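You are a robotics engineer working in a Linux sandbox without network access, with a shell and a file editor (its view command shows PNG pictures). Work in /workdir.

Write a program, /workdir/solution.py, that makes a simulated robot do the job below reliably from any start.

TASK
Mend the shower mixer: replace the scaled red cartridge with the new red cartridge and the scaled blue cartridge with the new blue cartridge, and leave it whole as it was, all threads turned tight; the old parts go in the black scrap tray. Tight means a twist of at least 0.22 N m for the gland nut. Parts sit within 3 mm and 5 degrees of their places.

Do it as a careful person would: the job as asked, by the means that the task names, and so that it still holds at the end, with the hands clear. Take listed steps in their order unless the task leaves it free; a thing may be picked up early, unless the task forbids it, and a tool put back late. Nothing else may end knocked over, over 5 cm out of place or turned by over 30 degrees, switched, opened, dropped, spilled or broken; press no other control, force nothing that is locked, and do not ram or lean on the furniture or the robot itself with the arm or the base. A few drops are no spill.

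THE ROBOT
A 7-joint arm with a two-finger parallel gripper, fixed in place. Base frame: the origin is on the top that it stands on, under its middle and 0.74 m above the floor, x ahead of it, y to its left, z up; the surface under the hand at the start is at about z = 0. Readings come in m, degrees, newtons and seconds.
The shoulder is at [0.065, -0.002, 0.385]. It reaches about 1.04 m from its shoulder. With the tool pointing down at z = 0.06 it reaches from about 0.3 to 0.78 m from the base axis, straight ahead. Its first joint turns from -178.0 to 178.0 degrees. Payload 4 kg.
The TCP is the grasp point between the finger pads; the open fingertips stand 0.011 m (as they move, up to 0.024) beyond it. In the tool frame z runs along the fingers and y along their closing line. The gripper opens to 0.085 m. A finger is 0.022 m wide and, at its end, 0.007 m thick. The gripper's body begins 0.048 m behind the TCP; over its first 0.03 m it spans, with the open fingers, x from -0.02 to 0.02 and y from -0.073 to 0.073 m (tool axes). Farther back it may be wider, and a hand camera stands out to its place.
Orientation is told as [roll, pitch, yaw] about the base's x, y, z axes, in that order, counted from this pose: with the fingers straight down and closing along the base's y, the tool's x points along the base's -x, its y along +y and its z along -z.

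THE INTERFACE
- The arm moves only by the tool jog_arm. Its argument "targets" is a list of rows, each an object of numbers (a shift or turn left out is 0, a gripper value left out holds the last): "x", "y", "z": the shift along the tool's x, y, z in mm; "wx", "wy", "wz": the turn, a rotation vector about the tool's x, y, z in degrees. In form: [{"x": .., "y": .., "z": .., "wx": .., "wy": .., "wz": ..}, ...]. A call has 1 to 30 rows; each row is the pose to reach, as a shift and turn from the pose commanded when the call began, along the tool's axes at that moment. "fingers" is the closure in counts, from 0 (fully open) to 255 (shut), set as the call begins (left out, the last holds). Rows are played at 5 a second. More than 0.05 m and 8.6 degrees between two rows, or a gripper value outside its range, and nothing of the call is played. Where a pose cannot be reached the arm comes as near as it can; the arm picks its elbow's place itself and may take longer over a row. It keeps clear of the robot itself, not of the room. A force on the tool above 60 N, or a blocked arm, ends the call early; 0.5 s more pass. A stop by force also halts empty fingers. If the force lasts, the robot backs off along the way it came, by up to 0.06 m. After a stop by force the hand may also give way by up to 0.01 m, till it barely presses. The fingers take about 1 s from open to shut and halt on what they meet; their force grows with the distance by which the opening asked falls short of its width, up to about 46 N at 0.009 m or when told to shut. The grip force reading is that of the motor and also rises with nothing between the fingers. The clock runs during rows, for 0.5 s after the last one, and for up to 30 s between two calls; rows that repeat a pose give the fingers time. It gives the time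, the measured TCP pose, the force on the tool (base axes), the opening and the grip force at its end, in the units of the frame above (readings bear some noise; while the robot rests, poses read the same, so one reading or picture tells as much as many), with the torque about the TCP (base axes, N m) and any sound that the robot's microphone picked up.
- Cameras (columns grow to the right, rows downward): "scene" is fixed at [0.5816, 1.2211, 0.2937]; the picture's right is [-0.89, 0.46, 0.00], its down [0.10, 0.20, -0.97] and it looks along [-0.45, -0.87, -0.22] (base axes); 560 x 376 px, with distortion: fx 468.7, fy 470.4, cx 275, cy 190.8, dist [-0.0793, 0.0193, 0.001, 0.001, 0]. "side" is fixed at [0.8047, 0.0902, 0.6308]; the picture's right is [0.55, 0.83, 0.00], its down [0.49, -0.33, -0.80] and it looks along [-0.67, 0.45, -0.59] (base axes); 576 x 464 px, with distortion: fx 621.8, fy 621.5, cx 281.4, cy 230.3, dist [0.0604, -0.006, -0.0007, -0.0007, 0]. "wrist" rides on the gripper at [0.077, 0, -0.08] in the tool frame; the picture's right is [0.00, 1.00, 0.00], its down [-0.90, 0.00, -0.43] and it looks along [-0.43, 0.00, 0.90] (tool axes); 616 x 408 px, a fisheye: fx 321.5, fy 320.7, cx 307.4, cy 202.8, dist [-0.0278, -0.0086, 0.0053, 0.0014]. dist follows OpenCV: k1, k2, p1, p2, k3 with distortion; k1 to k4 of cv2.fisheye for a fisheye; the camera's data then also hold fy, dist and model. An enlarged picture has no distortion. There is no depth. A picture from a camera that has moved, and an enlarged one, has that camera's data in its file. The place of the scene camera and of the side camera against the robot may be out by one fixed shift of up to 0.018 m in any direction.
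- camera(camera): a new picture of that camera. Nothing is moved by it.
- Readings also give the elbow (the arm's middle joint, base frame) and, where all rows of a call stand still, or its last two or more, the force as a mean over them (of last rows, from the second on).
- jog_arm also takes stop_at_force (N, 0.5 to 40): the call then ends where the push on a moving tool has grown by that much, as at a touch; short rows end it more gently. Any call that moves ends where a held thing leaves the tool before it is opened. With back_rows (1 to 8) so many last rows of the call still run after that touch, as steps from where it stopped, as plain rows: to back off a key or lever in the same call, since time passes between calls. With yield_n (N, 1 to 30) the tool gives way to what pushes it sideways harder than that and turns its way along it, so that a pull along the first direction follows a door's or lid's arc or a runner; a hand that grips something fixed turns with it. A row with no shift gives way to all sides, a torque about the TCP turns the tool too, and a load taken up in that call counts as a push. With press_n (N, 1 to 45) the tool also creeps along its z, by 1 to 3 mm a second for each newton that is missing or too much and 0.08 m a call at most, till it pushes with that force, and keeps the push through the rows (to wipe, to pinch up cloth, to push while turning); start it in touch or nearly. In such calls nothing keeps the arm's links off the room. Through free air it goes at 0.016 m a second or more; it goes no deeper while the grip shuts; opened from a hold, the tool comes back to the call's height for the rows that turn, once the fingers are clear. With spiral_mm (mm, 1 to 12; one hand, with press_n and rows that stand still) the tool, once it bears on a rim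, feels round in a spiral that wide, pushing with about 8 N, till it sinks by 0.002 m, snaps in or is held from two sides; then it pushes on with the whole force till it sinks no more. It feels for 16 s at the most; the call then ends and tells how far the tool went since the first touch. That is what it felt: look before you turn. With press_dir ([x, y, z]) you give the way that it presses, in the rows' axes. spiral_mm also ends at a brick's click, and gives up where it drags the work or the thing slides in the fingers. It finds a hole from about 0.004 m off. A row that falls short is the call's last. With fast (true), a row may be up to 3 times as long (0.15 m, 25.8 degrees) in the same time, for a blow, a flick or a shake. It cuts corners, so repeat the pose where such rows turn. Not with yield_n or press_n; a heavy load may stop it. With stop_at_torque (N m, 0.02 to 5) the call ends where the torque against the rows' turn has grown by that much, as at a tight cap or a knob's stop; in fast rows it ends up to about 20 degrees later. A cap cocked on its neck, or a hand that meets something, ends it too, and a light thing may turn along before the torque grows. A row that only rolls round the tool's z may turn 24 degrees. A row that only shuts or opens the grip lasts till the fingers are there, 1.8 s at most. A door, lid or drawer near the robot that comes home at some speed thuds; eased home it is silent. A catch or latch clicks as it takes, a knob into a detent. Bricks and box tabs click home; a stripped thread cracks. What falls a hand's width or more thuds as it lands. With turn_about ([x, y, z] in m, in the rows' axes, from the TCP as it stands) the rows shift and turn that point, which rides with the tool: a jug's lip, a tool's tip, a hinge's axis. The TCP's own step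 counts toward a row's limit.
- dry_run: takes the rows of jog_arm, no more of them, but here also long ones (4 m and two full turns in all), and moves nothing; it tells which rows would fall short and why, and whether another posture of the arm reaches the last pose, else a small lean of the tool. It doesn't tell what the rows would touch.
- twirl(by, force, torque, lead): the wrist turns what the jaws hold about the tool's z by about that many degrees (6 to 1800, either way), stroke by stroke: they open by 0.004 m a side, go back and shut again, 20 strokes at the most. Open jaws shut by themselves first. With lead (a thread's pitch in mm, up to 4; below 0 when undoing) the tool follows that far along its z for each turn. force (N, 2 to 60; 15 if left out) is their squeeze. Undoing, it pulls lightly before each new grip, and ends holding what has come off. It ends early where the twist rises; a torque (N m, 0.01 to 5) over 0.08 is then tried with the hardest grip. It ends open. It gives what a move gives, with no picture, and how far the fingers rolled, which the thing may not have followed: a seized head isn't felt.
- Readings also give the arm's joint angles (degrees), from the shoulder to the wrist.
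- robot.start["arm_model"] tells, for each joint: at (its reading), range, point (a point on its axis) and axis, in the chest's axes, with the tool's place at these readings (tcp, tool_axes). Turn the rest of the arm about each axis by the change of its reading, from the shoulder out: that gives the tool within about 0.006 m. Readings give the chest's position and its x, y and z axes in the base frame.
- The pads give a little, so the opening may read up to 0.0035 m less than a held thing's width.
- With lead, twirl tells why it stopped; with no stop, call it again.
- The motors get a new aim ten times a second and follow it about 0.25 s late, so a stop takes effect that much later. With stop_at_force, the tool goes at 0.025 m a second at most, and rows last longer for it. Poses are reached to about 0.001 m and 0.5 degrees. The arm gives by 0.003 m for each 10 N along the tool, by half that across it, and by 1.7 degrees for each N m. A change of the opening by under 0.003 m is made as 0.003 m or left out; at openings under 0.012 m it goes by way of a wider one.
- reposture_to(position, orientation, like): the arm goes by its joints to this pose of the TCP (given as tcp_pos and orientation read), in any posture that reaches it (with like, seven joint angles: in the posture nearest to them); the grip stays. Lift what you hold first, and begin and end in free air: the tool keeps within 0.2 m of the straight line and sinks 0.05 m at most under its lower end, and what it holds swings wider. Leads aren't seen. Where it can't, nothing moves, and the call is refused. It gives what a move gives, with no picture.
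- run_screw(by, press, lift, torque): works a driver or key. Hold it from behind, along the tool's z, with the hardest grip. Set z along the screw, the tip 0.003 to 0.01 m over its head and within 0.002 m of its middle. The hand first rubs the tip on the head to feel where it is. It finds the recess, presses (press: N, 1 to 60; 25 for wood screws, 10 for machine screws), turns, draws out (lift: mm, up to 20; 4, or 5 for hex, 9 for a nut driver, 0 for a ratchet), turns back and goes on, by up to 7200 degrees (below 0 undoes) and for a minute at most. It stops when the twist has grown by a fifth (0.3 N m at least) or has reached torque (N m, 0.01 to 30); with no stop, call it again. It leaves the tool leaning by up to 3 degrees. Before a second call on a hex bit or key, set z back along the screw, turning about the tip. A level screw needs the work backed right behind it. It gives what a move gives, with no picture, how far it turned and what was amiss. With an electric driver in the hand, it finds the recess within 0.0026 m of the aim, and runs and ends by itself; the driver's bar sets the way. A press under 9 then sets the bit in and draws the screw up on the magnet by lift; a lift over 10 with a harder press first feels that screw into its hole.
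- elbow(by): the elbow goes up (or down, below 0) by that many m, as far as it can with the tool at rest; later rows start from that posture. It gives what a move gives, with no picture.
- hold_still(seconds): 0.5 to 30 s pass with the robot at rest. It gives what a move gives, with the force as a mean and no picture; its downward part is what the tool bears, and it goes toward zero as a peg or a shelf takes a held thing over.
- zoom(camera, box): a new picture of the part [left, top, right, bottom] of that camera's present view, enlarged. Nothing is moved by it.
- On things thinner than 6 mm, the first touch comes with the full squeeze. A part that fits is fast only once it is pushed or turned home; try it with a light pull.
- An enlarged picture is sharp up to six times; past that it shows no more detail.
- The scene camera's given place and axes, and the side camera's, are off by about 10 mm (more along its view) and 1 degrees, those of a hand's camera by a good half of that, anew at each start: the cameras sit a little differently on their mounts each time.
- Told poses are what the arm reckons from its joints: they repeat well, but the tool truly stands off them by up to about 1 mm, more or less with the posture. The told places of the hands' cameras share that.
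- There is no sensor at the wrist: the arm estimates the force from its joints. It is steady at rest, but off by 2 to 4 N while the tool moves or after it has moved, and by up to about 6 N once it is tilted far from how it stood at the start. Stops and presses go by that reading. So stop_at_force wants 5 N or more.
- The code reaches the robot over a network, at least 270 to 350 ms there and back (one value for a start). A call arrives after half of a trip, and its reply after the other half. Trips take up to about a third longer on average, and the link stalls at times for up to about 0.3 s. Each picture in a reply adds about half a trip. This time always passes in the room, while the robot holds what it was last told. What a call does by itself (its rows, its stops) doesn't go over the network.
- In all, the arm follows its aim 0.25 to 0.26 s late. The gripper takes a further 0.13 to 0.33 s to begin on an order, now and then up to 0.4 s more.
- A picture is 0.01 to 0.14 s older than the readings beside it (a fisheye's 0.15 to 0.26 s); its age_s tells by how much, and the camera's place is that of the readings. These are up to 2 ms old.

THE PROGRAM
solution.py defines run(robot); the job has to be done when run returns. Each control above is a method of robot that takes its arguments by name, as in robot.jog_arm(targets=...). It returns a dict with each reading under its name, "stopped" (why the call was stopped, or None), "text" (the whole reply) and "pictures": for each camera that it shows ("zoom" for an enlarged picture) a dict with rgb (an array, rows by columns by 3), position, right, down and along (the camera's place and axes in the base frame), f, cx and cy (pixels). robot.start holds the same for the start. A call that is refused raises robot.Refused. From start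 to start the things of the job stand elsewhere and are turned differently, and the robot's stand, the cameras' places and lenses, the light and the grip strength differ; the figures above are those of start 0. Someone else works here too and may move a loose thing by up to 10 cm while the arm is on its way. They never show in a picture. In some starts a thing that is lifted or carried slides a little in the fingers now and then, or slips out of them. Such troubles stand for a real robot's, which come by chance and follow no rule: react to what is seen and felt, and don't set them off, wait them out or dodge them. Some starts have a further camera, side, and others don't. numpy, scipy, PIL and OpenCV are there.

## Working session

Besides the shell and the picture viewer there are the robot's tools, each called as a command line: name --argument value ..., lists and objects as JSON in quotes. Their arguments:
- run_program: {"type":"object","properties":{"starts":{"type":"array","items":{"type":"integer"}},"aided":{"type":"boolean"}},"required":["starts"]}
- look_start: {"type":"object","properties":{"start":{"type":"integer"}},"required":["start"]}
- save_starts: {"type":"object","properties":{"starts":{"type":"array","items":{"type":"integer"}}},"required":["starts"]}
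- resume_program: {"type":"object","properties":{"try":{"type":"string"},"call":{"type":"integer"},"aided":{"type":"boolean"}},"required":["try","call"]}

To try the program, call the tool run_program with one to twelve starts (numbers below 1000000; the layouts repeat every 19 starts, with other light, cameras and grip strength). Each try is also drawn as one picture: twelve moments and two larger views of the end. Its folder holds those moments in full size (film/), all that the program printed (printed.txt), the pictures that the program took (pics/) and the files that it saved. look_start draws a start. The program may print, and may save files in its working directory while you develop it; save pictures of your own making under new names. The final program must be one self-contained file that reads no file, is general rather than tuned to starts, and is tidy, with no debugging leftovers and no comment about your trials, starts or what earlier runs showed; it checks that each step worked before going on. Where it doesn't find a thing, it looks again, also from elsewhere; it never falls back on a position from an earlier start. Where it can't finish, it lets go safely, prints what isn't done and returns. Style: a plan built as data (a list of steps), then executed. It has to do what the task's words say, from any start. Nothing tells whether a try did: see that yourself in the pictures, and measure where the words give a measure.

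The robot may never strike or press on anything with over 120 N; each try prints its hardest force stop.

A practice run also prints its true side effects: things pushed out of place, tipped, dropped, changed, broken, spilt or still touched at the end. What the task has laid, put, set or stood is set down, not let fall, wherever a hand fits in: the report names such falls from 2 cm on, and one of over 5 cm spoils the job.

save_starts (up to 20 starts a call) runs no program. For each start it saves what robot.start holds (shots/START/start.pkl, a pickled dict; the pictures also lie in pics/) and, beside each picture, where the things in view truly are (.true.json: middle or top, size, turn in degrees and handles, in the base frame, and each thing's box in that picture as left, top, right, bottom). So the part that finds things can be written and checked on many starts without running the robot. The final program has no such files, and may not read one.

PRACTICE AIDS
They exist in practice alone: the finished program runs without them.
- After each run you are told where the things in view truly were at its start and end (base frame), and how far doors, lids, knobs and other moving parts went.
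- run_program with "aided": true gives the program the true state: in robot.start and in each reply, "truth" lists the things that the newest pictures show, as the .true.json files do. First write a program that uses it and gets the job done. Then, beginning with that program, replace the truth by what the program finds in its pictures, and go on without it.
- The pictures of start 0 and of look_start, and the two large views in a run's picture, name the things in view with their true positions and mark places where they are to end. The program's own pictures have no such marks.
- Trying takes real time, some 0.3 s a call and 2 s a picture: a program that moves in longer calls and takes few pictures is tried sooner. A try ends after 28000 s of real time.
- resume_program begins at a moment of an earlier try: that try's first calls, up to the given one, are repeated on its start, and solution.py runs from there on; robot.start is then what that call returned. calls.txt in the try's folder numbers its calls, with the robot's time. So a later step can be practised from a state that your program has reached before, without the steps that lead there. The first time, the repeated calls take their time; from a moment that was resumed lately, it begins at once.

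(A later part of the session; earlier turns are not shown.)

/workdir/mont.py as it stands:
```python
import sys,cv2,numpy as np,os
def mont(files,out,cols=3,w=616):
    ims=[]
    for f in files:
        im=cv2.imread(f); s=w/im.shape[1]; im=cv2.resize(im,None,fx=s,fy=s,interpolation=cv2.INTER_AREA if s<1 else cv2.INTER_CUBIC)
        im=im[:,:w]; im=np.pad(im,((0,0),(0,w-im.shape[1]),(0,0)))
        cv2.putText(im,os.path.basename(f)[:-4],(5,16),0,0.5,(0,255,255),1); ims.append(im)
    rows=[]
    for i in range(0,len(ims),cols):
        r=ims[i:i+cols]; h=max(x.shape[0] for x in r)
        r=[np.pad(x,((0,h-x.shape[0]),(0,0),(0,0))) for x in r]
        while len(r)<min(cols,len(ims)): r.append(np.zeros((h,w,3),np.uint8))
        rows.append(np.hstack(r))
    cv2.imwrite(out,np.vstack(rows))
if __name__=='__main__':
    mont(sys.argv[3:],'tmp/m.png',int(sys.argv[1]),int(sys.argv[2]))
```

View /workdir/tmp/m.png

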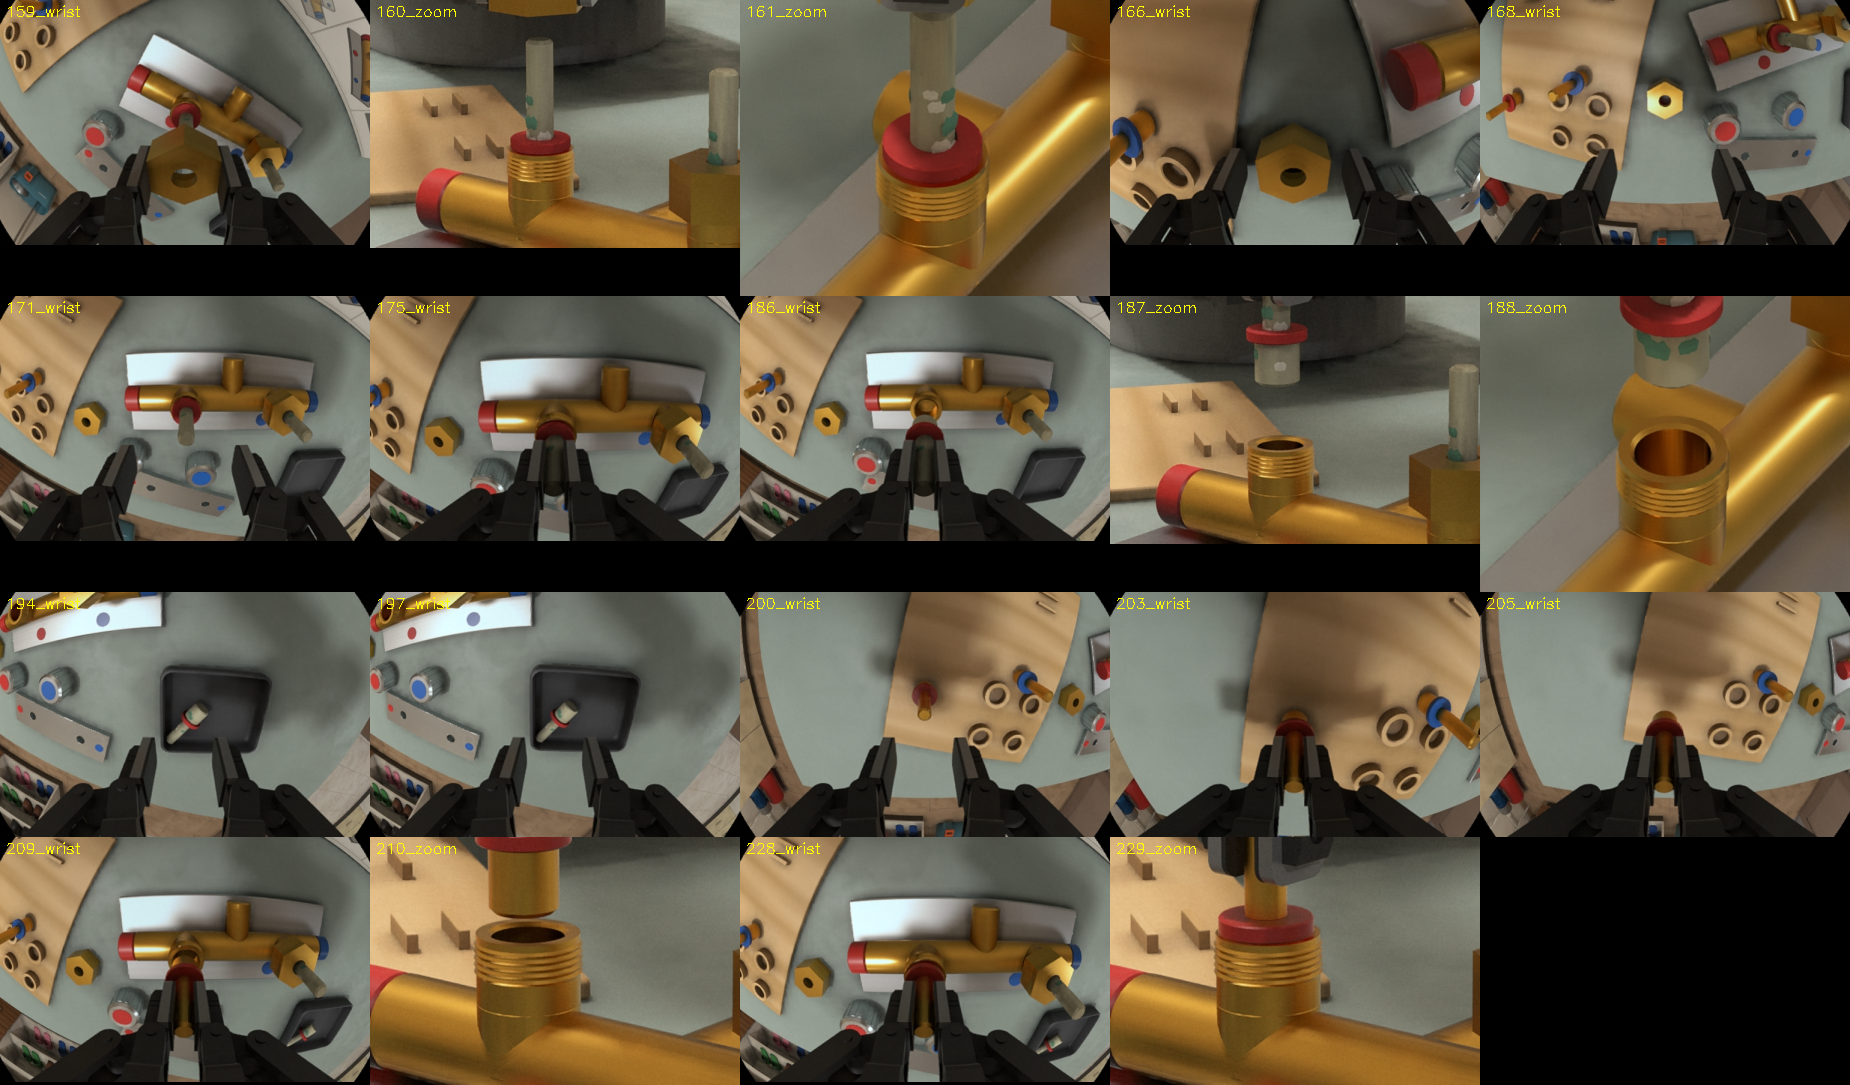

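```bash
cd /workdir; mkdir -p src; cat > src/a_geom.py <<'EOF'
import cv2
import numpy as np
from scipy import ndimage
from scipy.spatial.transform import Rotation

# ---------------------------------------------------------------- geometry

UP = np.array([0.0, 0.0, 1.0])


def unit(v):
    v = np.asarray(v, float)
    return v / np.maximum(np.linalg.norm(v, axis=-1, keepdims=True), 1e-12)


def shift(x=0.0, y=0.0, z=0.0):
    pose = np.eye(4)
    pose[:3, 3] = x, y, z
    return pose


def turn(x=0.0, y=0.0, z=0.0):
    """The pose that turns by a rotation vector in degrees."""
    pose = np.eye(4)
    pose[:3, :3] = cv2.Rodrigues(np.radians([float(x), float(y), float(z)]))[0]
    return pose


def inverse(pose):
    out = np.eye(4)
    out[:3, :3] = pose[:3, :3].T
    out[:3, 3] = -pose[:3, :3].T @ pose[:3, 3]
    return out


def apply(pose, points):
    return np.asarray(points, float) @ pose[:3, :3].T + pose[:3, 3]


def rotvec(pose):
    return Rotation.from_matrix(pose[:3, :3]).as_rotvec(degrees=True)


def heading(v):
    return float(np.degrees(np.arctan2(v[1], v[0])))


def direction(degrees):
    return np.array([np.cos(np.radians(degrees)), np.sin(np.radians(degrees)), 0.0])


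def wrap(degrees, period=360.0):
    return (degrees + period / 2) % period - period / 2


def angle(a, b):
    return float(np.degrees(np.arccos(np.clip(unit(a) @ unit(b), -1, 1))))


def distance(a, b):
    return float(np.linalg.norm(a[:3, 3] - b[:3, 3]))


def raised(pose, by):
    return shift(z=by) @ pose


def at_height(pose, z):
    return raised(pose, z - pose[2, 3])


def standing(x, y, z=0.0, yaw=0.0):
    return shift(x, y, z) @ turn(z=yaw)


def hand_pose(point, yaw, lean=0.0):
    """Fingers down at a point with the camera towards yaw; they lean towards the camera's side."""
    return shift(*point) @ turn(z=yaw) @ turn(x=180) @ turn(y=lean)


EOF
cat > src/b_arm.py <<'EOF'
# ---------------------------------------------------------------- the arm

SHOULDER = np.array([0.06, 0.0, 0.385])
UPPER_ARM, FOREARM, WRIST_TO_TCP = 0.4208, 0.3143, 0.3095
FULL_OPENING = 0.085


class Trouble(Exception):
    """A step did not work out as planned."""


def azimuth(point):
    return heading(np.asarray(point)[:2] - SHOULDER[:2])


def posture(pose):
    """For the elbow-up posture: the stretch in m, the wrist's bend and the last joint's angle."""
    along = pose[:3, 2]
    reach = pose[:3, 3] - WRIST_TO_TCP * along - SHOULDER
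    stretch = np.linalg.norm(reach)
    line = reach / stretch
    above = unit(UP - line * line[2])
    cosine = np.clip((FOREARM ** 2 + stretch ** 2 - UPPER_ARM ** 2) / (2 * FOREARM * stretch), -1, 1)
    forearm = cosine * line - np.sqrt(1 - cosine ** 2) * above
    hinge = unit(np.cross(forearm, along))
    roll = np.degrees(np.arctan2(hinge @ pose[:3, 0], -hinge @ pose[:3, 1]))
    return stretch, angle(forearm, along), roll


def reachable(pose, roll_limit=155):
    stretch, bend, roll = posture(pose)
    wrist = pose[:3, 3] - WRIST_TO_TCP * pose[:3, 2]
    return (0.265 < stretch < 0.731 and 14 < bend < 110 and abs(roll) < roll_limit
            and np.linalg.norm(wrist[:2] - SHOULDER[:2]) > 0.24)


def finger_reach(opening):
    """How far the fingertips stand beyond the TCP."""
    link, shut = 0.0574, -0.101
    sine = shut + opening / 2 / link
    return 0.024 + link * (np.sqrt(1 - sine ** 2) - np.sqrt(1 - shut ** 2))


def glide(start, end, step=0.045, degrees=13.0):
    """Poses along a straight line that ease in and out, and turn the way the last joint allows."""
    roll0, roll1 = posture(start)[2], posture(end)[2]
    swing = rotvec(inverse(start @ turn(z=roll0)) @ end @ turn(z=roll1))
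    bend = np.linalg.norm(swing) + abs(roll1 - roll0)
    if np.linalg.norm(rotvec(inverse(start) @ end)) < 12:
        roll0 = roll1 = 0.0
        swing = rotvec(inverse(start) @ end)
        bend = np.linalg.norm(swing)
    count = int(np.ceil(max(distance(start, end) / step, bend / degrees, 1e-6)))
    weights = np.array([1.0]) if count < 2 else np.r_[0.5, np.ones(count - 1), 0.5]
    poses = []
    for s in np.cumsum(weights) / weights.sum():
        pose = start @ turn(z=roll0) @ turn(*(swing * s)) @ turn(z=-(roll0 + s * (roll1 - roll0)))
        pose[:3, 3] = start[:3, 3] + s * (end[:3, 3] - start[:3, 3])
        poses.append(pose)
    return poses


class Arm:
    """Moves the robot by poses in the base frame and keeps track of the commanded pose."""

    def __init__(self, robot):
        self.robot = robot
        self.read(robot.start)
        self.aim = self.pose.copy()

    def read(self, reply):
        self.reply = reply
        self.pose = shift(*reply["tcp_pos"])
        self.pose[:3, :3] = (Rotation.from_euler("xyz", reply["orientation"], degrees=True).as_matrix()
                             @ np.diag([-1.0, 1.0, -1.0]))
        self.gap = reply["finger_gap"]
        self.force = np.array(reply.get("mean force", reply["force"]))
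        self.torque = np.array(reply["torque"])
        self.heard = str(reply.get("heard", ""))

    def play(self, poses, **options):
        """Runs through the poses; tells whether a force or a twist stopped the arm on the way."""
        for first in range(0, len(poses), 30):
            start, chunk = self.aim, poses[first:first + 30]
            rows = []
            for pose in chunk:
                step = inverse(start) @ pose
                values = np.r_[step[:3, 3] * 1000, rotvec(step)]
                rows.append(dict(zip(("x", "y", "z", "wx", "wy", "wz"), map(float, values))))
            self.read(self.robot.jog_arm(targets=rows, **options))
            if "out of reach" in self.reply["text"]:
                self.aim = self.pose.copy()
                raise Trouble("a pose was out of reach")
            if self.reply["stopped"]:
                self.aim = self.nearest([start] + chunk)
                return True
            self.aim = self.pose.copy() if "press_n" in options else chunk[-1]
        return False

    def nearest(self, poses):
        """The pose on a path that lies closest to where the tool has stopped."""
        def offset(a, b):
            step = inverse(a) @ b
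            return np.r_[step[:3, 3], rotvec(step) * 0.002]

        best = None
        for a, b in zip(poses, poses[1:]):
            line, here = offset(a, b), offset(a, self.pose)
            s = np.clip(line @ here / max(line @ line, 1e-12), 0, 1)
            miss = np.linalg.norm(here - s * line)
            if best is None or miss < best[0]:
                best = miss, a @ shift(*(s * line[:3])) @ turn(*(s * line[3:] / 0.002))
        return best[1] if best[0] < 0.004 else self.pose.copy()

    def move(self, *goals, step=0.045):
        """Through free air along straight lines."""
        poses, here = [], self.aim
        for goal in goals:
            if poses:
                poses.append(here)
            poses += glide(here, goal, step)
            here = goal
        if self.play(poses, fast=True):
            raise Trouble("the arm met something: " + str(self.reply["stopped"]))
        error = inverse(self.aim) @ self.pose
        self.aim = self.aim @ shift(*(0.3 * error[:3, 3])) @ turn(*(0.3 * rotvec(error)))

    def grip(self, opening):
        counts = int(np.clip(round(255 * (1 - opening / FULL_OPENING)), 0, 255))
        self.read(self.robot.jog_arm(targets=[{}], fingers=counts))


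EOF
cat > src/z_dev.py <<'EOF'


import pickle as _pickle, time as _time
class _Rec:
    def __init__(s, robot):
        s._r = robot; s.start = robot.start; s.Refused = robot.Refused; s._f = open('rec.pkl', 'wb'); s._t = _time.time()
        s._put('start', {}, robot.start)
    def _put(s, name, kw, r):
        d = dict(r)
        d['pictures'] = {k: {a: (b if a != 'rgb' else None) for a, b in p.items()} for k, p in r.get('pictures', {}).items()}
        _pickle.dump((name, kw, d, _time.time() - s._t), s._f); s._f.flush()
    def __getattr__(s, name):
        def call(**kw):
            r = getattr(s._r, name)(**kw); s._put(name, kw, r); s.last = r
            return r
        return call
_run = run
def run(robot):
    _run(_Rec(robot))
EOF
cat src/a_geom.py src/b_arm.py > solution.py; cat >> solution.py <<'EOF'
def run(robot):
    a=Arm(robot); T={}
    def pic(cam='wrist'):
        r=robot.camera(camera=cam)
        for t in r['truth']: T[t['name']]=t
    for t in robot.start['truth']: T[t['name']]=t
    a.move(at_height(a.aim,0.38))
    sc=robot.start['pictures']['scene']
    M=np.array(T['shower mixer body']['centre']); az0=azimuth(M)
    azs=[az0-32,az0,az0+32]
    if azimuth(a.pose[:3,3])>az0: azs=azs[::-1]
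    a.grip(0.0)
    for az in azs:
        p=SHOULDER*[1,1,0]+0.58*direction(az)+[0,0,0.36]
        a.move(hand_pose(p,az,22)); pic()
    a.grip(0.085)
    yaw=T['shower mixer body']['yaw']
    for k in (-110,0,110):
        g=hand_pose([M[0],M[1],0.17],az0+k)
        a.move(at_height(g,0.2),g) if k==-110 else a.move(g)
        pic()
        if abs(M[0]-.2)<.002:
            robot.zoom(camera='scene',box=[190,20,380,170])
    for n in ('new red cartridge','new blue cartridge'):
        C=np.array(T[n]['centre']); az=azimuth(C)
        for lean in (0,10,20,30,40):
            g=hand_pose([C[0],C[1],0.15],az,lean)
            if reachable(g): break
        a.move(at_height(g,0.17),g); pic()
    C=np.array(T['black scrap tray']['top']); az=azimuth(C)
    for lean in (0,10,20,30,40):
        g=hand_pose([C[0],C[1],0.17],az,lean)
        if reachable(g): break
    a.move(at_height(a.aim,0.17),g); pic()
EOF
cat src/z_dev.py >> solution.py; python3 -c "
import solution as s, pickle, numpy as np
for k in range(19):
    d=pickle.load(open(f'shots/{k}/start.pkl','rb'))
    class R: start=d
    a=s.Arm(R); print(k,np.round(s.posture(a.pose),2),d['joint angles'])
for az in (0,40): print(s.posture(s.hand_pose(s.SHOULDER*[1,1,0]+.58*s.direction(az)+[0,0,.36],az,22)), s.posture(s.hand_pose(s.SHOULDER*[1,1,0]+.58*s.direction(az)+[0,0,.36],az+30,0)))
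" | tail -9
```

```text
12 [ 0.56 70.79 63.69] [96.3, 29.8, -32.1, 82.0, 16.0, 72.7, 50.2]
13 [  0.48  51.39 138.53] [34.6, 29.0, -9.7, 99.9, 6.0, 51.6, 133.2]
14 [  0.55  68.73 160.06] [-7.6, 35.0, -46.8, 82.7, 26.0, 73.4, 138.5]
15 [ 0.5  58.92 92.98] [80.4, 26.4, -9.4, 94.9, 4.8, 59.2, 88.7]
16 [  0.57  66.14 107.25] [76.4, 33.9, 6.4, 80.0, -3.9, 66.3, 110.5]
17 [ 0.5  55.13 79.83] [93.8, 30.3, -9.3, 94.9, 5.7, 55.3, 74.9]
18 [  0.49  60.66 165.17] [-22.5, 31.2, -56.3, 97.5, 28.0, 66.6, 138.5]
(np.float64(0.532893817455596), 45.32675340216589, np.float64(-9.43348437297314e-15)) (np.float64(0.6460187690771838), 82.73666856101278, np.float64(29.999999999999993))
(np.float64(0.532893817455596), 45.32675340216589, np.float64(-1.2657569139561528e-14)) (np.float64(0.6460187690771838), 82.73666856101278, np.float64(29.999999999999993))
```

run_program --starts '[0,1,2,3,4,8]' --aided true

```text
start 0: the program ran to its end; ended at 42 s after 24 calls; force stops 0; side effects: none; picture: runs/008_start0/film.png
truly, at the start (base frame, m): shower mixer body middle [0.2, 0.532, 0.03], turned 113.0 degrees; new red cartridge middle [0.293, 0.158, 0.043], turned -48.0 degrees; new blue cartridge middle [0.274, 0.277, 0.043], turned 155.0 degrees; cover plate middle [0.2, 0.532, 0.076], turned 113.0 degrees; gland nut middle [0.22, 0.486, 0.06], turned 113.0 degrees; red topped handle middle [0.22, 0.486, 0.101], turned 113.0 degrees; gland nut middle [0.181, 0.578, 0.06], turned 113.0 degrees; blue topped handle middle [0.181, 0.578, 0.101], turned 113.0 degrees; black scrap tray top [0.269, 0.758, 0.004], turned 109.0 degrees; cartridge board middle [0.255, 0.239, 0.01], turned 77.0 degrees; mixer leaflet middle [-0.071, 0.587, 0.133], turned 101.0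 degrees
truly, at the end (base frame, m): shower mixer body middle [0.2, 0.532, 0.03], turned 113.0 degrees; new red cartridge middle [0.293, 0.158, 0.043], turned -48.0 degrees; new blue cartridge middle [0.274, 0.277, 0.043], turned 155.0 degrees; cover plate middle [0.2, 0.532, 0.076], turned 113.0 degrees; gland nut middle [0.22, 0.486, 0.06], turned 113.0 degrees; red topped handle middle [0.22, 0.486, 0.101], turned 113.0 degrees; gland nut middle [0.181, 0.578, 0.06], turned 113.0 degrees; blue topped handle middle [0.181, 0.578, 0.101], turned 113.0 degrees; black scrap tray top [0.269, 0.758, 0.004], turned 109.0 degrees; scrap tray middle [0.269, 0.758, 0.014], turned 109.0 degrees; mixer leaflet middle [-0.071, 0.587, 0.133], turned 101.0 degrees

start 1: the program ran to its end; ended at 38 s after 21 calls; force stops 0; side effects: none; picture: runs/008_start1/film.png
truly, at the start (base frame, m): shower mixer body middle [0.556, 0.469, 0.03], turned 87.0 degrees; new red cartridge middle [0.462, 0.176, 0.043], turned 105.0 degrees; new blue cartridge middle [0.394, 0.213, 0.043], turned -71.0 degrees; cover plate middle [0.556, 0.469, 0.076], turned 87.0 degrees; gland nut middle [0.553, 0.419, 0.06], turned 87.0 degrees; red topped handle middle [0.553, 0.419, 0.101], turned 87.0 degrees; gland nut middle [0.559, 0.519, 0.06], turned 87.0 degrees; blue topped handle middle [0.559, 0.519, 0.101], turned 87.0 degrees; black scrap tray top [0.464, 0.715, 0.004], turned 77.0 degrees; mixer leaflet middle [0.062, 0.512, 0.133], turned 82.0 degrees
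truly, at the end (base frame, m): shower mixer body middle [0.556, 0.469, 0.03], turned 87.0 degrees; new red cartridge middle [0.462, 0.176, 0.043], turned 105.0 degrees; new blue cartridge middle [0.394, 0.213, 0.043], turned -71.0 degrees; cover plate middle [0.556, 0.469, 0.076], turned 87.0 degrees; gland nut middle [0.553, 0.419, 0.06], turned 87.0 degrees; red topped handle middle [0.553, 0.419, 0.101], turned 87.0 degrees; gland nut middle [0.559, 0.519, 0.06], turned 87.0 degrees; blue topped handle middle [0.559, 0.519, 0.101], turned 87.0 degrees; black scrap tray top [0.464, 0.715, 0.004], turned 77.0 degrees; scrap tray middle [0.464, 0.715, 0.014], turned 77.0 degrees; inlet strainer middle [0.41, 0.957, -0.163], turned 90.0 degrees; grey hose coupling middle [0.33, 0.957, -0.146], turned 90.0 degrees; bowl board middle [0.295, 0.887, -0.173], turned 90.0 degrees

start 2: the program ran to its end; ended at 39 s after 21 calls; force stops 0; side effects: none; picture: runs/008_start2/film.png
truly, at the start (base frame, m): shower mixer body middle [0.461, 0.45, 0.03], turned -149.0 degrees; new red cartridge middle [0.781, 0.445, 0.043], turned -24.0 degrees; new blue cartridge middle [0.683, 0.376, 0.043], turned 147.0 degrees; cover plate middle [0.461, 0.45, 0.076], turned -149.0 degrees; gland nut middle [0.504, 0.476, 0.06], turned -149.0 degrees; red topped handle middle [0.504, 0.476, 0.101], turned -149.0 degrees; gland nut middle [0.418, 0.424, 0.06], turned -149.0 degrees; blue topped handle middle [0.418, 0.424, 0.101], turned -149.0 degrees; black scrap tray top [0.228, 0.408, 0.004], turned -152.0 degrees; scrap tray middle [0.228, 0.408, 0.014], turned -152.0 degrees
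truly, at the end (base frame, m): shower mixer body middle [0.461, 0.45, 0.03], turned -149.0 degrees; new red cartridge middle [0.781, 0.445, 0.043], turned -24.0 degrees; new blue cartridge middle [0.683, 0.376, 0.043], turned 147.0 degrees; cover plate middle [0.461, 0.45, 0.076], turned -149.0 degrees; gland nut middle [0.504, 0.476, 0.06], turned -149.0 degrees; red topped handle middle [0.504, 0.476, 0.101], turned -149.0 degrees; gland nut middle [0.418, 0.424, 0.06], turned -149.0 degrees; blue topped handle middle [0.418, 0.424, 0.101], turned -149.0 degrees; black scrap tray top [0.228, 0.408, 0.004], turned -152.0 degrees; scrap tray middle [0.228, 0.408, 0.014], turned -152.0 degrees; green hose coupling middle [0.083, 0.28, -0.146], turned -180.0 degrees; small washer middle [0.013, 0.36, -0.167], turned 180.0 degrees; mixer leaflet middle [0.365, 0.008, 0.133], turned -170.0 degrees; clear bowl middle [0.013, 0.2, -0.138], turned -180.0 degrees; clear bowl middle [0.083, 0.133, -0.138], turned 180.0 degrees; inlet strainer middle [-0.057, 0.36, -0.163], turned 180.0 degrees

start 3: the program crashed; ended at 4 s after 3 calls; force stops 0; side effects: none; picture: runs/008_start3/film.png
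truly, at the start (base frame, m): shower mixer body middle [0.233, 0.524, 0.03], turned 80.0 degrees; new red cartridge middle [0.319, 0.18, 0.043], turned -97.0 degrees; new blue cartridge middle [0.461, 0.323, 0.011], turned 100.0 degrees; cover plate middle [0.233, 0.524, 0.076], turned 80.0 degrees; gland nut middle [0.224, 0.474, 0.06], turned 80.0 degrees; red topped handle middle [0.224, 0.474, 0.101], turned 80.0 degrees; gland nut middle [0.241, 0.573, 0.06], turned 80.0 degrees; blue topped handle middle [0.241, 0.573, 0.101], turned 80.0 degrees; black scrap tray top [0.24, 0.792, 0.004], turned 69.0 degrees; mixer leaflet middle [-0.058, 0.565, 0.133], turned 76.0 degrees
truly, at the end (base frame, m): shower mixer body middle [0.233, 0.524, 0.03], turned 80.0 degrees; new red cartridge middle [0.319, 0.18, 0.043], turned -97.0 degrees; new blue cartridge middle [0.461, 0.323, 0.011], turned 100.0 degrees; cover plate middle [0.233, 0.524, 0.076], turned 80.0 degrees; gland nut middle [0.224, 0.474, 0.06], turned 80.0 degrees; red topped handle middle [0.224, 0.474, 0.101], turned 80.0 degrees; gland nut middle [0.241, 0.573, 0.06], turned 80.0 degrees; blue topped handle middle [0.241, 0.573, 0.101], turned 80.0 degrees; black scrap tray top [0.24, 0.792, 0.004], turned 69.0 degrees; mixer leaflet middle [-0.058, 0.565, 0.133], turned 76.0 degrees
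Traceback (most recent call last):
  File "solution.py", line 265, in run
    _run(_Rec(robot))
    ~~~~^^^^^^^^^^^^^
  File "solution.py", line 227, in run
    a.move(hand_pose(p,az,22)); pic()
    ~~~~~~^^^^^^^^^^^^^^^^^^^^
  File "solution.py", line 203, in move
    if self.play(poses, fast=True):
       ~~~~~~~~~^^^^^^^^^^^^^^^^^^
  File "solution.py", line 173, in play
    raise Trouble("a pose was out of reach")
<run_path>.Trouble: a pose was out of reach

start 4: the program ran to its end; ended at 39 s after 21 calls; force stops 0; side effects: none; picture: runs/008_start4/film.png
truly, at the start (base frame, m): shower mixer body middle [0.588, 0.11, 0.03], turned -177.0 degrees; new red cartridge middle [0.888, -0.033, 0.043], turned -58.0 degrees; new blue cartridge middle [0.841, 0.011, 0.043], turned -120.0 degrees; cover plate middle [0.588, 0.11, 0.076], turned -177.0 degrees; gland nut middle [0.638, 0.113, 0.06], turned -177.0 degrees; red topped handle middle [0.638, 0.113, 0.101], turned -177.0 degrees; gland nut middle [0.538, 0.107, 0.06], turned -177.0 degrees; blue topped handle middle [0.538, 0.107, 0.101], turned -177.0 degrees; black scrap tray top [0.378, 0.215, 0.004], turned 145.0 degrees; mixer leaflet middle [0.5, -0.176, 0.133], turned 127.0 degrees; scrap tray middle [0.378, 0.215, 0.014], turned 145.0 degrees
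truly, at the end (base frame, m): shower mixer body middle [0.588, 0.11, 0.03], turned -177.0 degrees; new red cartridge middle [0.888, -0.033, 0.043], turned -58.0 degrees; new blue cartridge middle [0.841, 0.011, 0.043], turned -120.0 degrees; cover plate middle [0.588, 0.11, 0.076], turned -177.0 degrees; gland nut middle [0.638, 0.113, 0.06], turned -177.0 degrees; red topped handle middle [0.638, 0.113, 0.101], turned -177.0 degrees; gland nut middle [0.538, 0.107, 0.06], turned -177.0 degrees; blue topped handle middle [0.538, 0.107, 0.101], turned -177.0 degrees; black scrap tray top [0.378, 0.215, 0.004], turned 145.0 degrees; scrap tray middle [0.378, 0.215, 0.014], turned 145.0 degrees; mixer leaflet middle [0.5, -0.176, 0.133], turned 127.0 degrees

start 8: the program ran to its end; ended at 37 s after 21 calls; force stops 0; side effects: none; picture: runs/008_start8/film.png
truly, at the start (base frame, m): shower mixer body middle [0.614, 0.018, 0.03], turned 123.0 degrees; new red cartridge middle [0.869, -0.191, 0.043], turned -154.0 degrees; new blue cartridge middle [0.85, -0.12, 0.043], turned -124.0 degrees; cover plate middle [0.614, 0.018, 0.076], turned 123.0 degrees; gland nut middle [0.641, -0.024, 0.06], turned 123.0 degrees; red topped handle middle [0.641, -0.024, 0.101], turned 123.0 degrees; gland nut middle [0.587, 0.06, 0.06], turned 123.0 degrees; blue topped handle middle [0.587, 0.06, 0.101], turned 123.0 degrees; black scrap tray top [0.465, 0.205, 0.004], turned 118.0 degrees; mixer leaflet middle [0.384, -0.141, 0.133], turned 138.0 degrees; cartridge board middle [0.818, -0.2, 0.01], turned 134.0 degrees
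truly, at the end (base frame, m): shower mixer body middle [0.614, 0.018, 0.03], turned 123.0 degrees; new red cartridge middle [0.869, -0.191, 0.043], turned -154.0 degrees; new blue cartridge middle [0.85, -0.12, 0.043], turned -124.0 degrees; cover plate middle [0.614, 0.018, 0.076], turned 123.0 degrees; gland nut middle [0.641, -0.024, 0.06], turned 123.0 degrees; red topped handle middle [0.641, -0.024, 0.101], turned 123.0 degrees; gland nut middle [0.587, 0.06, 0.06], turned 123.0 degrees; blue topped handle middle [0.587, 0.06, 0.101], turned 123.0 degrees; black scrap tray top [0.465, 0.205, 0.004], turned 118.0 degrees; scrap tray middle [0.465, 0.205, 0.014], turned 118.0 degrees; mixer leaflet middle [0.384, -0.141, 0.133], turned 138.0 degrees
```

```bash
cd /workdir; cat > rec.py <<'EOF'
import pickle,glob,os,cv2,numpy as np
def load(d):
    out=[]
    with open(d+'/rec.pkl','rb') as f:
        while True:
            try: out.append(pickle.load(f))
            except EOFError: break
    files=sorted(glob.glob(d+'/pics/*.png'),key=lambda f:int(os.path.basename(f).split('_')[0]))
    need=sum(len(r[2]['pictures']) for r in out[1:])
    rest=[f for f in files if not os.path.basename(f).startswith('000_')]
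    rest=rest[len(rest)-need:]; i=0
    for k,(n,kw,r,t) in enumerate(out):
        for c,p in r['pictures'].items():
            if k==0: p['file']=d+f'/pics/000_{c}.png'
            else: p['file']=rest[i]; i+=1
    return out
def fill(r):
    for p in r['pictures'].values():
        if p['rgb'] is None and os.path.exists(p['file']): p['rgb']=cv2.imread(p['file'])[:,:,::-1].copy()
    return r
EOF
python3 -c "
import rec,glob
for d in sorted(glob.glob('runs/008*')):
    R=rec.load(d); print(d,len(R),round(R[-1][3]),[r[2]['t'] for r in R if 't' in r[2]][-1])
for n,kw,r,t in R: print(n,len(kw.get('targets',[])),round(t,1),r.get('t'),r.get('tcp_pos'),r.get('joint angles'))
"
```

```text
runs/008_start0 25 82 41.0
runs/008_start1 22 74 37.7
runs/008_start2 22 80 38.5
runs/008_start3 4 7 4.2
runs/008_start4 22 82 38.8
runs/008_start8 22 77 36.6
start 0 0.0 0.0 [0.4975, -0.2635, 0.3043] [-14.4, 33.4, 27.9, 82.8, -16.2, 67.7, -135.4]
jog_arm 3 1.9 1.3 [0.4974, -0.2629, 0.3803] [-14.0, 30.0, 29.5, 73.9, -14.5, 79.6, -137.2]
jog_arm 1 4.7 3.5 [0.4975, -0.263, 0.3797] [-14.1, 30.1, 29.4, 73.9, -14.5, 79.6, -137.2]
jog_arm 15 11.6 7.3 [0.5612, -0.2914, 0.3599] [-32.8, 24.5, -3.7, 88.3, 2.5, 45.2, -1.7]
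camera 0 14.9 None None None
jog_arm 9 20.9 10.3 [0.6399, 0.0194, 0.3596] [-7.7, 25.4, -14.3, 87.7, 9.8, 45.9, -8.0]
camera 0 23.8 None None None
jog_arm 9 28.2 13.3 [0.5412, 0.3231, 0.3602] [17.4, 26.7, -24.9, 87.6, 17.3, 46.8, -13.4]
camera 0 31.0 None None None
jog_arm 1 34.6 15.9 [0.5412, 0.3227, 0.3605] [17.2, 26.6, -24.9, 87.8, 17.1, 46.6, -13.3]
jog_arm 15 40.3 19.7 [0.6146, 0.0177, 0.1704] [8.6, 47.0, 12.4, 81.5, -11.5, 52.7, -100.9]
camera 0 43.0 None None None
jog_arm 10 47.2 22.9 [0.6136, 0.0179, 0.1689] [-7.2, 48.2, -16.1, 81.0, 14.9, 52.9, -10.8]
camera 0 49.3 None None None
jog_arm 10 53.6 26.1 [0.6147, 0.0174, 0.1702] [-20.1, 55.0, -42.8, 79.5, 39.5, 61.1, 82.3]
camera 0 56.1 None None None
jog_arm 14 60.8 30.1 [0.8689, -0.1913, 0.1502] [-15.2, 79.5, -16.1, 15.3, 16.7, 65.9, -2.6]
camera 0 62.8 None None None
jog_arm 5 66.3 32.4 [0.8497, -0.1195, 0.1498] [-13.7, 70.3, -18.2, 38.0, 20.7, 53.5, -7.9]
camera 0 69.0 None None None
jog_arm 15 75.1 36.6 [0.4646, 0.2048, 0.1698] [10.7, 39.8, -24.5, 102.8, 23.6, 42.4, -20.9]
camera 0 77.2 None None None
```

```bash
cd /workdir; python3 -c "
import rec,glob
R=rec.load('runs/008_start3'); print(R[-1][2]['text']); print(R[-1][1]['targets'][:4])
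"; python3 mont.py 4 462 $(ls runs/008_start0/pics/*.png | tail -12)  $(ls runs/008_start4/pics/*.png | tail -9 | head -8)
```

```text
t: 4.2
tcp_pos: [-0.0278, 0.4435, 0.3801]
orientation: [-0.1, 0.0, -0.5]
force: [2.3, 0.8, 1.9]
torque: [-0.12, 0.43, -0.05]
finger_gap: 0.0
grasp_force: 43.9
joint angles: [98.2, 21.2, -4.1, 85.1, 1.5, 73.9, 77.0]
elbow: [0.0441, 0.1509, 0.7766]
out of reach, approached as far as the arm can: row 1 (row 1: the arm would meet the robot's body; short by 0.007 m and 4.0 degrees)
joints allow a turn about the tool's z of: [0.0, 0.0]
chest position: [0.0002, 0.0001, 0.3849]
chest axes: [[1.0, 0.0, 0.0], [0.0, 1.0, 0.0], [0.0, 0.0, 1.0]]
[{'x': 3.165843909935188, 'y': 7.547057575135241, 'z': 1.2520304664532245, 'wx': -1.3337456397628191, 'wy': 0.35338601898763805, 'wz': 4.768518852496543}, {'x': 9.497531729805571, 'y': 22.641172725405777, 'z': 3.7560913993596734, 'wx': -3.904298663029745, 'wy': 1.4033941487834116, 'wz': 14.299827466878199}, {'x': 15.829219549675946, 'y': 37.73528787567626, 'z': 6.260152332266122, 'wx': -6.311094431758487, 'wy': 2.9030241785022333, 'wz': 23.81384180933772}, {'x': 22.16090736954633, 'y': 52.829403025946796, 'z': 8.764213265172515, 'wx': -8.512253788124314, 'wy': 4.842076211670501, 'wz': 33.29867196695896}]
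```

View /workdir/tmp/m.png

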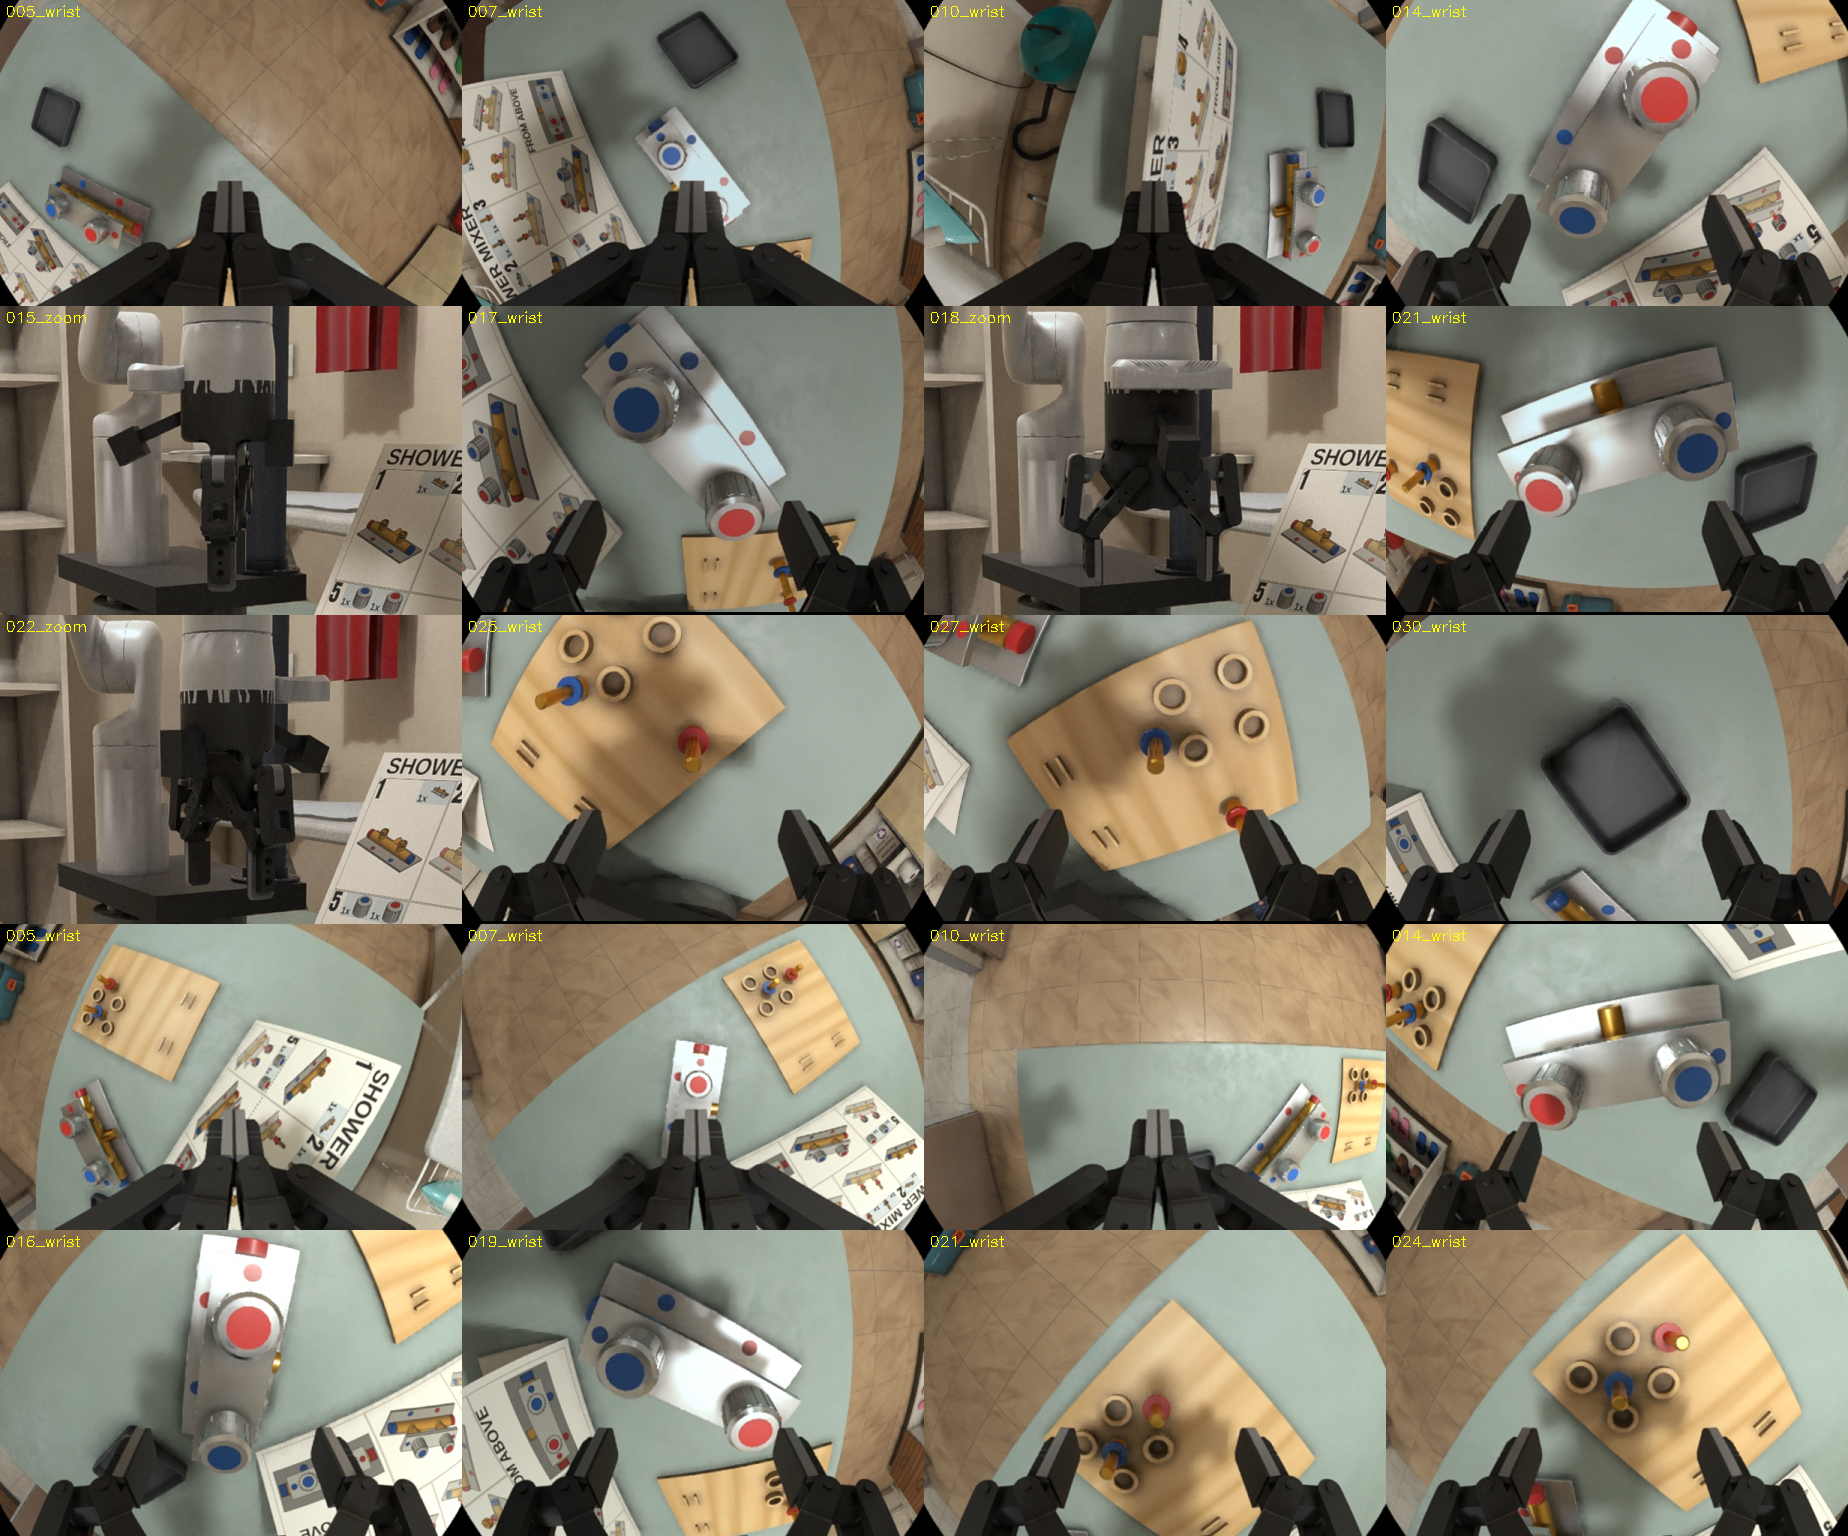

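```bash
cd /workdir; cat src/a_geom.py src/b_arm.py > solution.py; cat >> solution.py <<'EOF'
def P(*a):
    with open('log.txt','a') as f: print(*a,file=f)
def run(robot):
    a=Arm(robot); T={}
    def log(tag):
        r=a.reply; P(tag,r['t'],np.round(a.pose[:3,3]*1000,1),'e',np.round((a.pose-a.aim)[:3,3]*1000,1),'yaw',r['orientation'][2],'F',r['force'],'Tz',r['torque'][2],'gap',r['finger_gap'],'q',[round(r['joint angles'][i]) for i in (0,2,6)],(r['stopped'] or '')[:40],a.heard)
    def pic(*n):
        r=robot.camera(camera='wrist')
        if n: P('     ',[(t['name'][:10],t.get('centre'),t.get('yaw'),t.get('tilt')) for t in r['truth'] if any(k in t['name'] for k in n)])
    def zoom(box=(188,120,428,360)): robot.zoom(camera='wrist',box=list(box))
    def slow(dz,step=.002,**k):
        n=int(np.ceil(abs(dz)/step)); return a.play([raised(a.aim,dz*(i+1)/n) for i in range(n)],**k)
    def stroke(deg,lead,rate=15,**k):
        n=int(np.ceil(abs(deg)/rate)); s=a.aim
        return a.play([s@turn(z=deg*(i+1)/n)@shift(z=lead*deg/360*(i+1)/n) for i in range(n)],**k)
    M=np.array([.159,.518,0]); u=direction(91); red=M-.05*u; blue=M+.05*u
    H=lambda p,z,yaw: hand_pose([p[0],p[1],z],yaw)
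    a.move(at_height(a.aim,0.38),H([.25,.5],.38,40)); log('start')
    park=[[.30,.47],[.30,.57]]
    for h,q in zip((red,blue),park):
        a.move(H(h,.16,1)); pic(); a.move(H(h,.11,1)); a.grip(0); log('handle'); 
        a.move(H(h,.15,1),step=.01); pic(); zoom(); a.move(H(q,.15,1),H(q,.03,1)); slow(-.006,stop_at_force=6); log('down'); a.grip(.06); a.move(H(q,.15,1))
    a.grip(.085); a.move(H(M,.15,91)); pic(); a.move(H(M,.088,91)); a.grip(0); a.move(H(M,.135,91),step=.01); pic()
    Q=[.39,.58]; a.move(H(Q,.135,91),H(Q,.035,91)); slow(-.015,stop_at_force=6); log('plate'); a.grip(.07); a.move(H(Q,.15,91))
    a.move(H(blue,.15,1)); pic(); zoom((250,100,430,280)); a.move(H(blue,.15,-59)); a.move(H(blue,.074,-59)); log('at nut')
    a.grip(0); log('gripped')
    for k in range(4):
        try:
            stroke(-300,.002,stop_at_torque=.7); log('undo')
            if k<3: a.grip(.056); stroke(300,0,22); log('back'); a.grip(0)
        except Trouble: log('TROUBLE'); P(a.reply['text']); return
    slow(.006,stop_at_force=8); log('pull'); a.move(at_height(a.aim,.14),step=.015); pic('nut','body'); 
    stroke(240,0,22); pic(); zoom(); zoom((250,100,370,220)); stroke(-240,0,22)
    a.move(at_height(a.aim,.088),step=.01); slow(-.012,stop_at_force=6); log('on')
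    for k in range(4):
        if k==0:
            for j in range(5): stroke(60,.002,stop_at_torque=.3); log('in')
        elif k<3:
            if stroke(300,.002,stop_at_torque=.3): log('stop'); break
            log('in')
        else: break
        a.grip(.056); stroke(-300,0,22); a.grip(0); log('regrip'); pic('nut','body')
    for j in range(28):
        stroke(10,.002,rate=5); log('tight')
        if a.torque[2]>.6: break
    pic('nut','body'); a.grip(.056); log('open'); pic('nut','body')
    a.move(at_height(a.aim,.15)); a.grip(.07)
    a.move(H(Q,.15,91),H(Q,.0225,91)); a.grip(0); a.move(H(Q,.135,91),H(M,.135,91)); pic('plate','body','scaled'); slow(-.05,stop_at_force=8); log('plate on'); a.grip(.07); pic('plate','body')
    a.move(H(M,.15,91),H(park[0],.15,1),H(park[0],.027,1)); a.grip(0); a.move(H(park[0],.15,1),H(red,.15,1)); pic('red top','body'); slow(-.03,stop_at_force=8); log('handle')
    for j in range(14):
        slow(-.0015); log('push')
        if a.force[2]>25: break
    pic('red top','body'); slow(.004); a.grip(.06); pic('red top')
EOF
cat src/z_dev.py >> solution.py
```

```text
(no output)
```

run_program --starts '[12]' --aided true

```text
start 12: the program ran to its end; ended at 287 s after 145 calls; force stops 0; side effects: none; picture: runs/009_start12/film.png
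truly, at the start (base frame, m): shower mixer body middle [0.159, 0.518, 0.03], turned 91.0 degrees; new red cartridge middle [0.303, 0.157, 0.043], turned -120.0 degrees; new blue cartridge middle [0.355, 0.349, 0.035], turned -82.0 degrees; cover plate middle [0.159, 0.518, 0.076], turned 91.0 degrees; gland nut middle [0.16, 0.468, 0.06], turned 91.0 degrees; red topped handle middle [0.16, 0.468, 0.101], turned 91.0 degrees; gland nut middle [0.158, 0.568, 0.06], turned 91.0 degrees; blue topped handle middle [0.158, 0.568, 0.101], turned 91.0 degrees; black scrap tray top [0.176, 0.792, 0.004], turned 103.0 degrees; mixer leaflet middle [-0.071, 0.576, 0.133], turned 87.0 degrees
truly, at the end (base frame, m): shower mixer body middle [0.159, 0.518, 0.03], turned 91.0 degrees; new red cartridge middle [0.303, 0.157, 0.043], turned -120.0 degrees; new blue cartridge middle [0.355, 0.349, 0.035], turned -82.0 degrees; cover plate middle [0.159, 0.518, 0.077], turned 91.0 degrees; gland nut middle [0.16, 0.468, 0.06], turned 91.0 degrees; red topped handle middle [0.16, 0.468, 0.101], turned 91.0 degrees; gland nut middle [0.158, 0.568, 0.061], turned 111.0 degrees; blue topped handle middle [0.3, 0.57, 0.018], turned 91.0 degrees; scaled blue cartridge middle [0.158, 0.568, 0.075], turned 91.0 degrees; black scrap tray top [0.176, 0.792, 0.004], turned 103.0 degrees; mixer leaflet middle [-0.071, 0.576, 0.133], turned 87.0 degrees; cartridge board middle [0.222, 0.212, 0.01], turned 87.0 degrees; scrap tray middle [0.176, 0.792, 0.014], turned 103.0 degrees
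truly, parts that move: brown carton back bottom flap turns from 90 (shut) to 0 (open) degrees: 0 at the start, 0 to 0 on the way, 0 at the end; brown carton right bottom flap turns from 90 (shut) to 0 (open) degrees: -0 at the start, -0 to -0 on the way, -0 at the end; brown carton front bottom flap turns from 90 (shut) to 0 (open) degrees: 0 at the start, 0 to 0 on the way, 0 at the end
```

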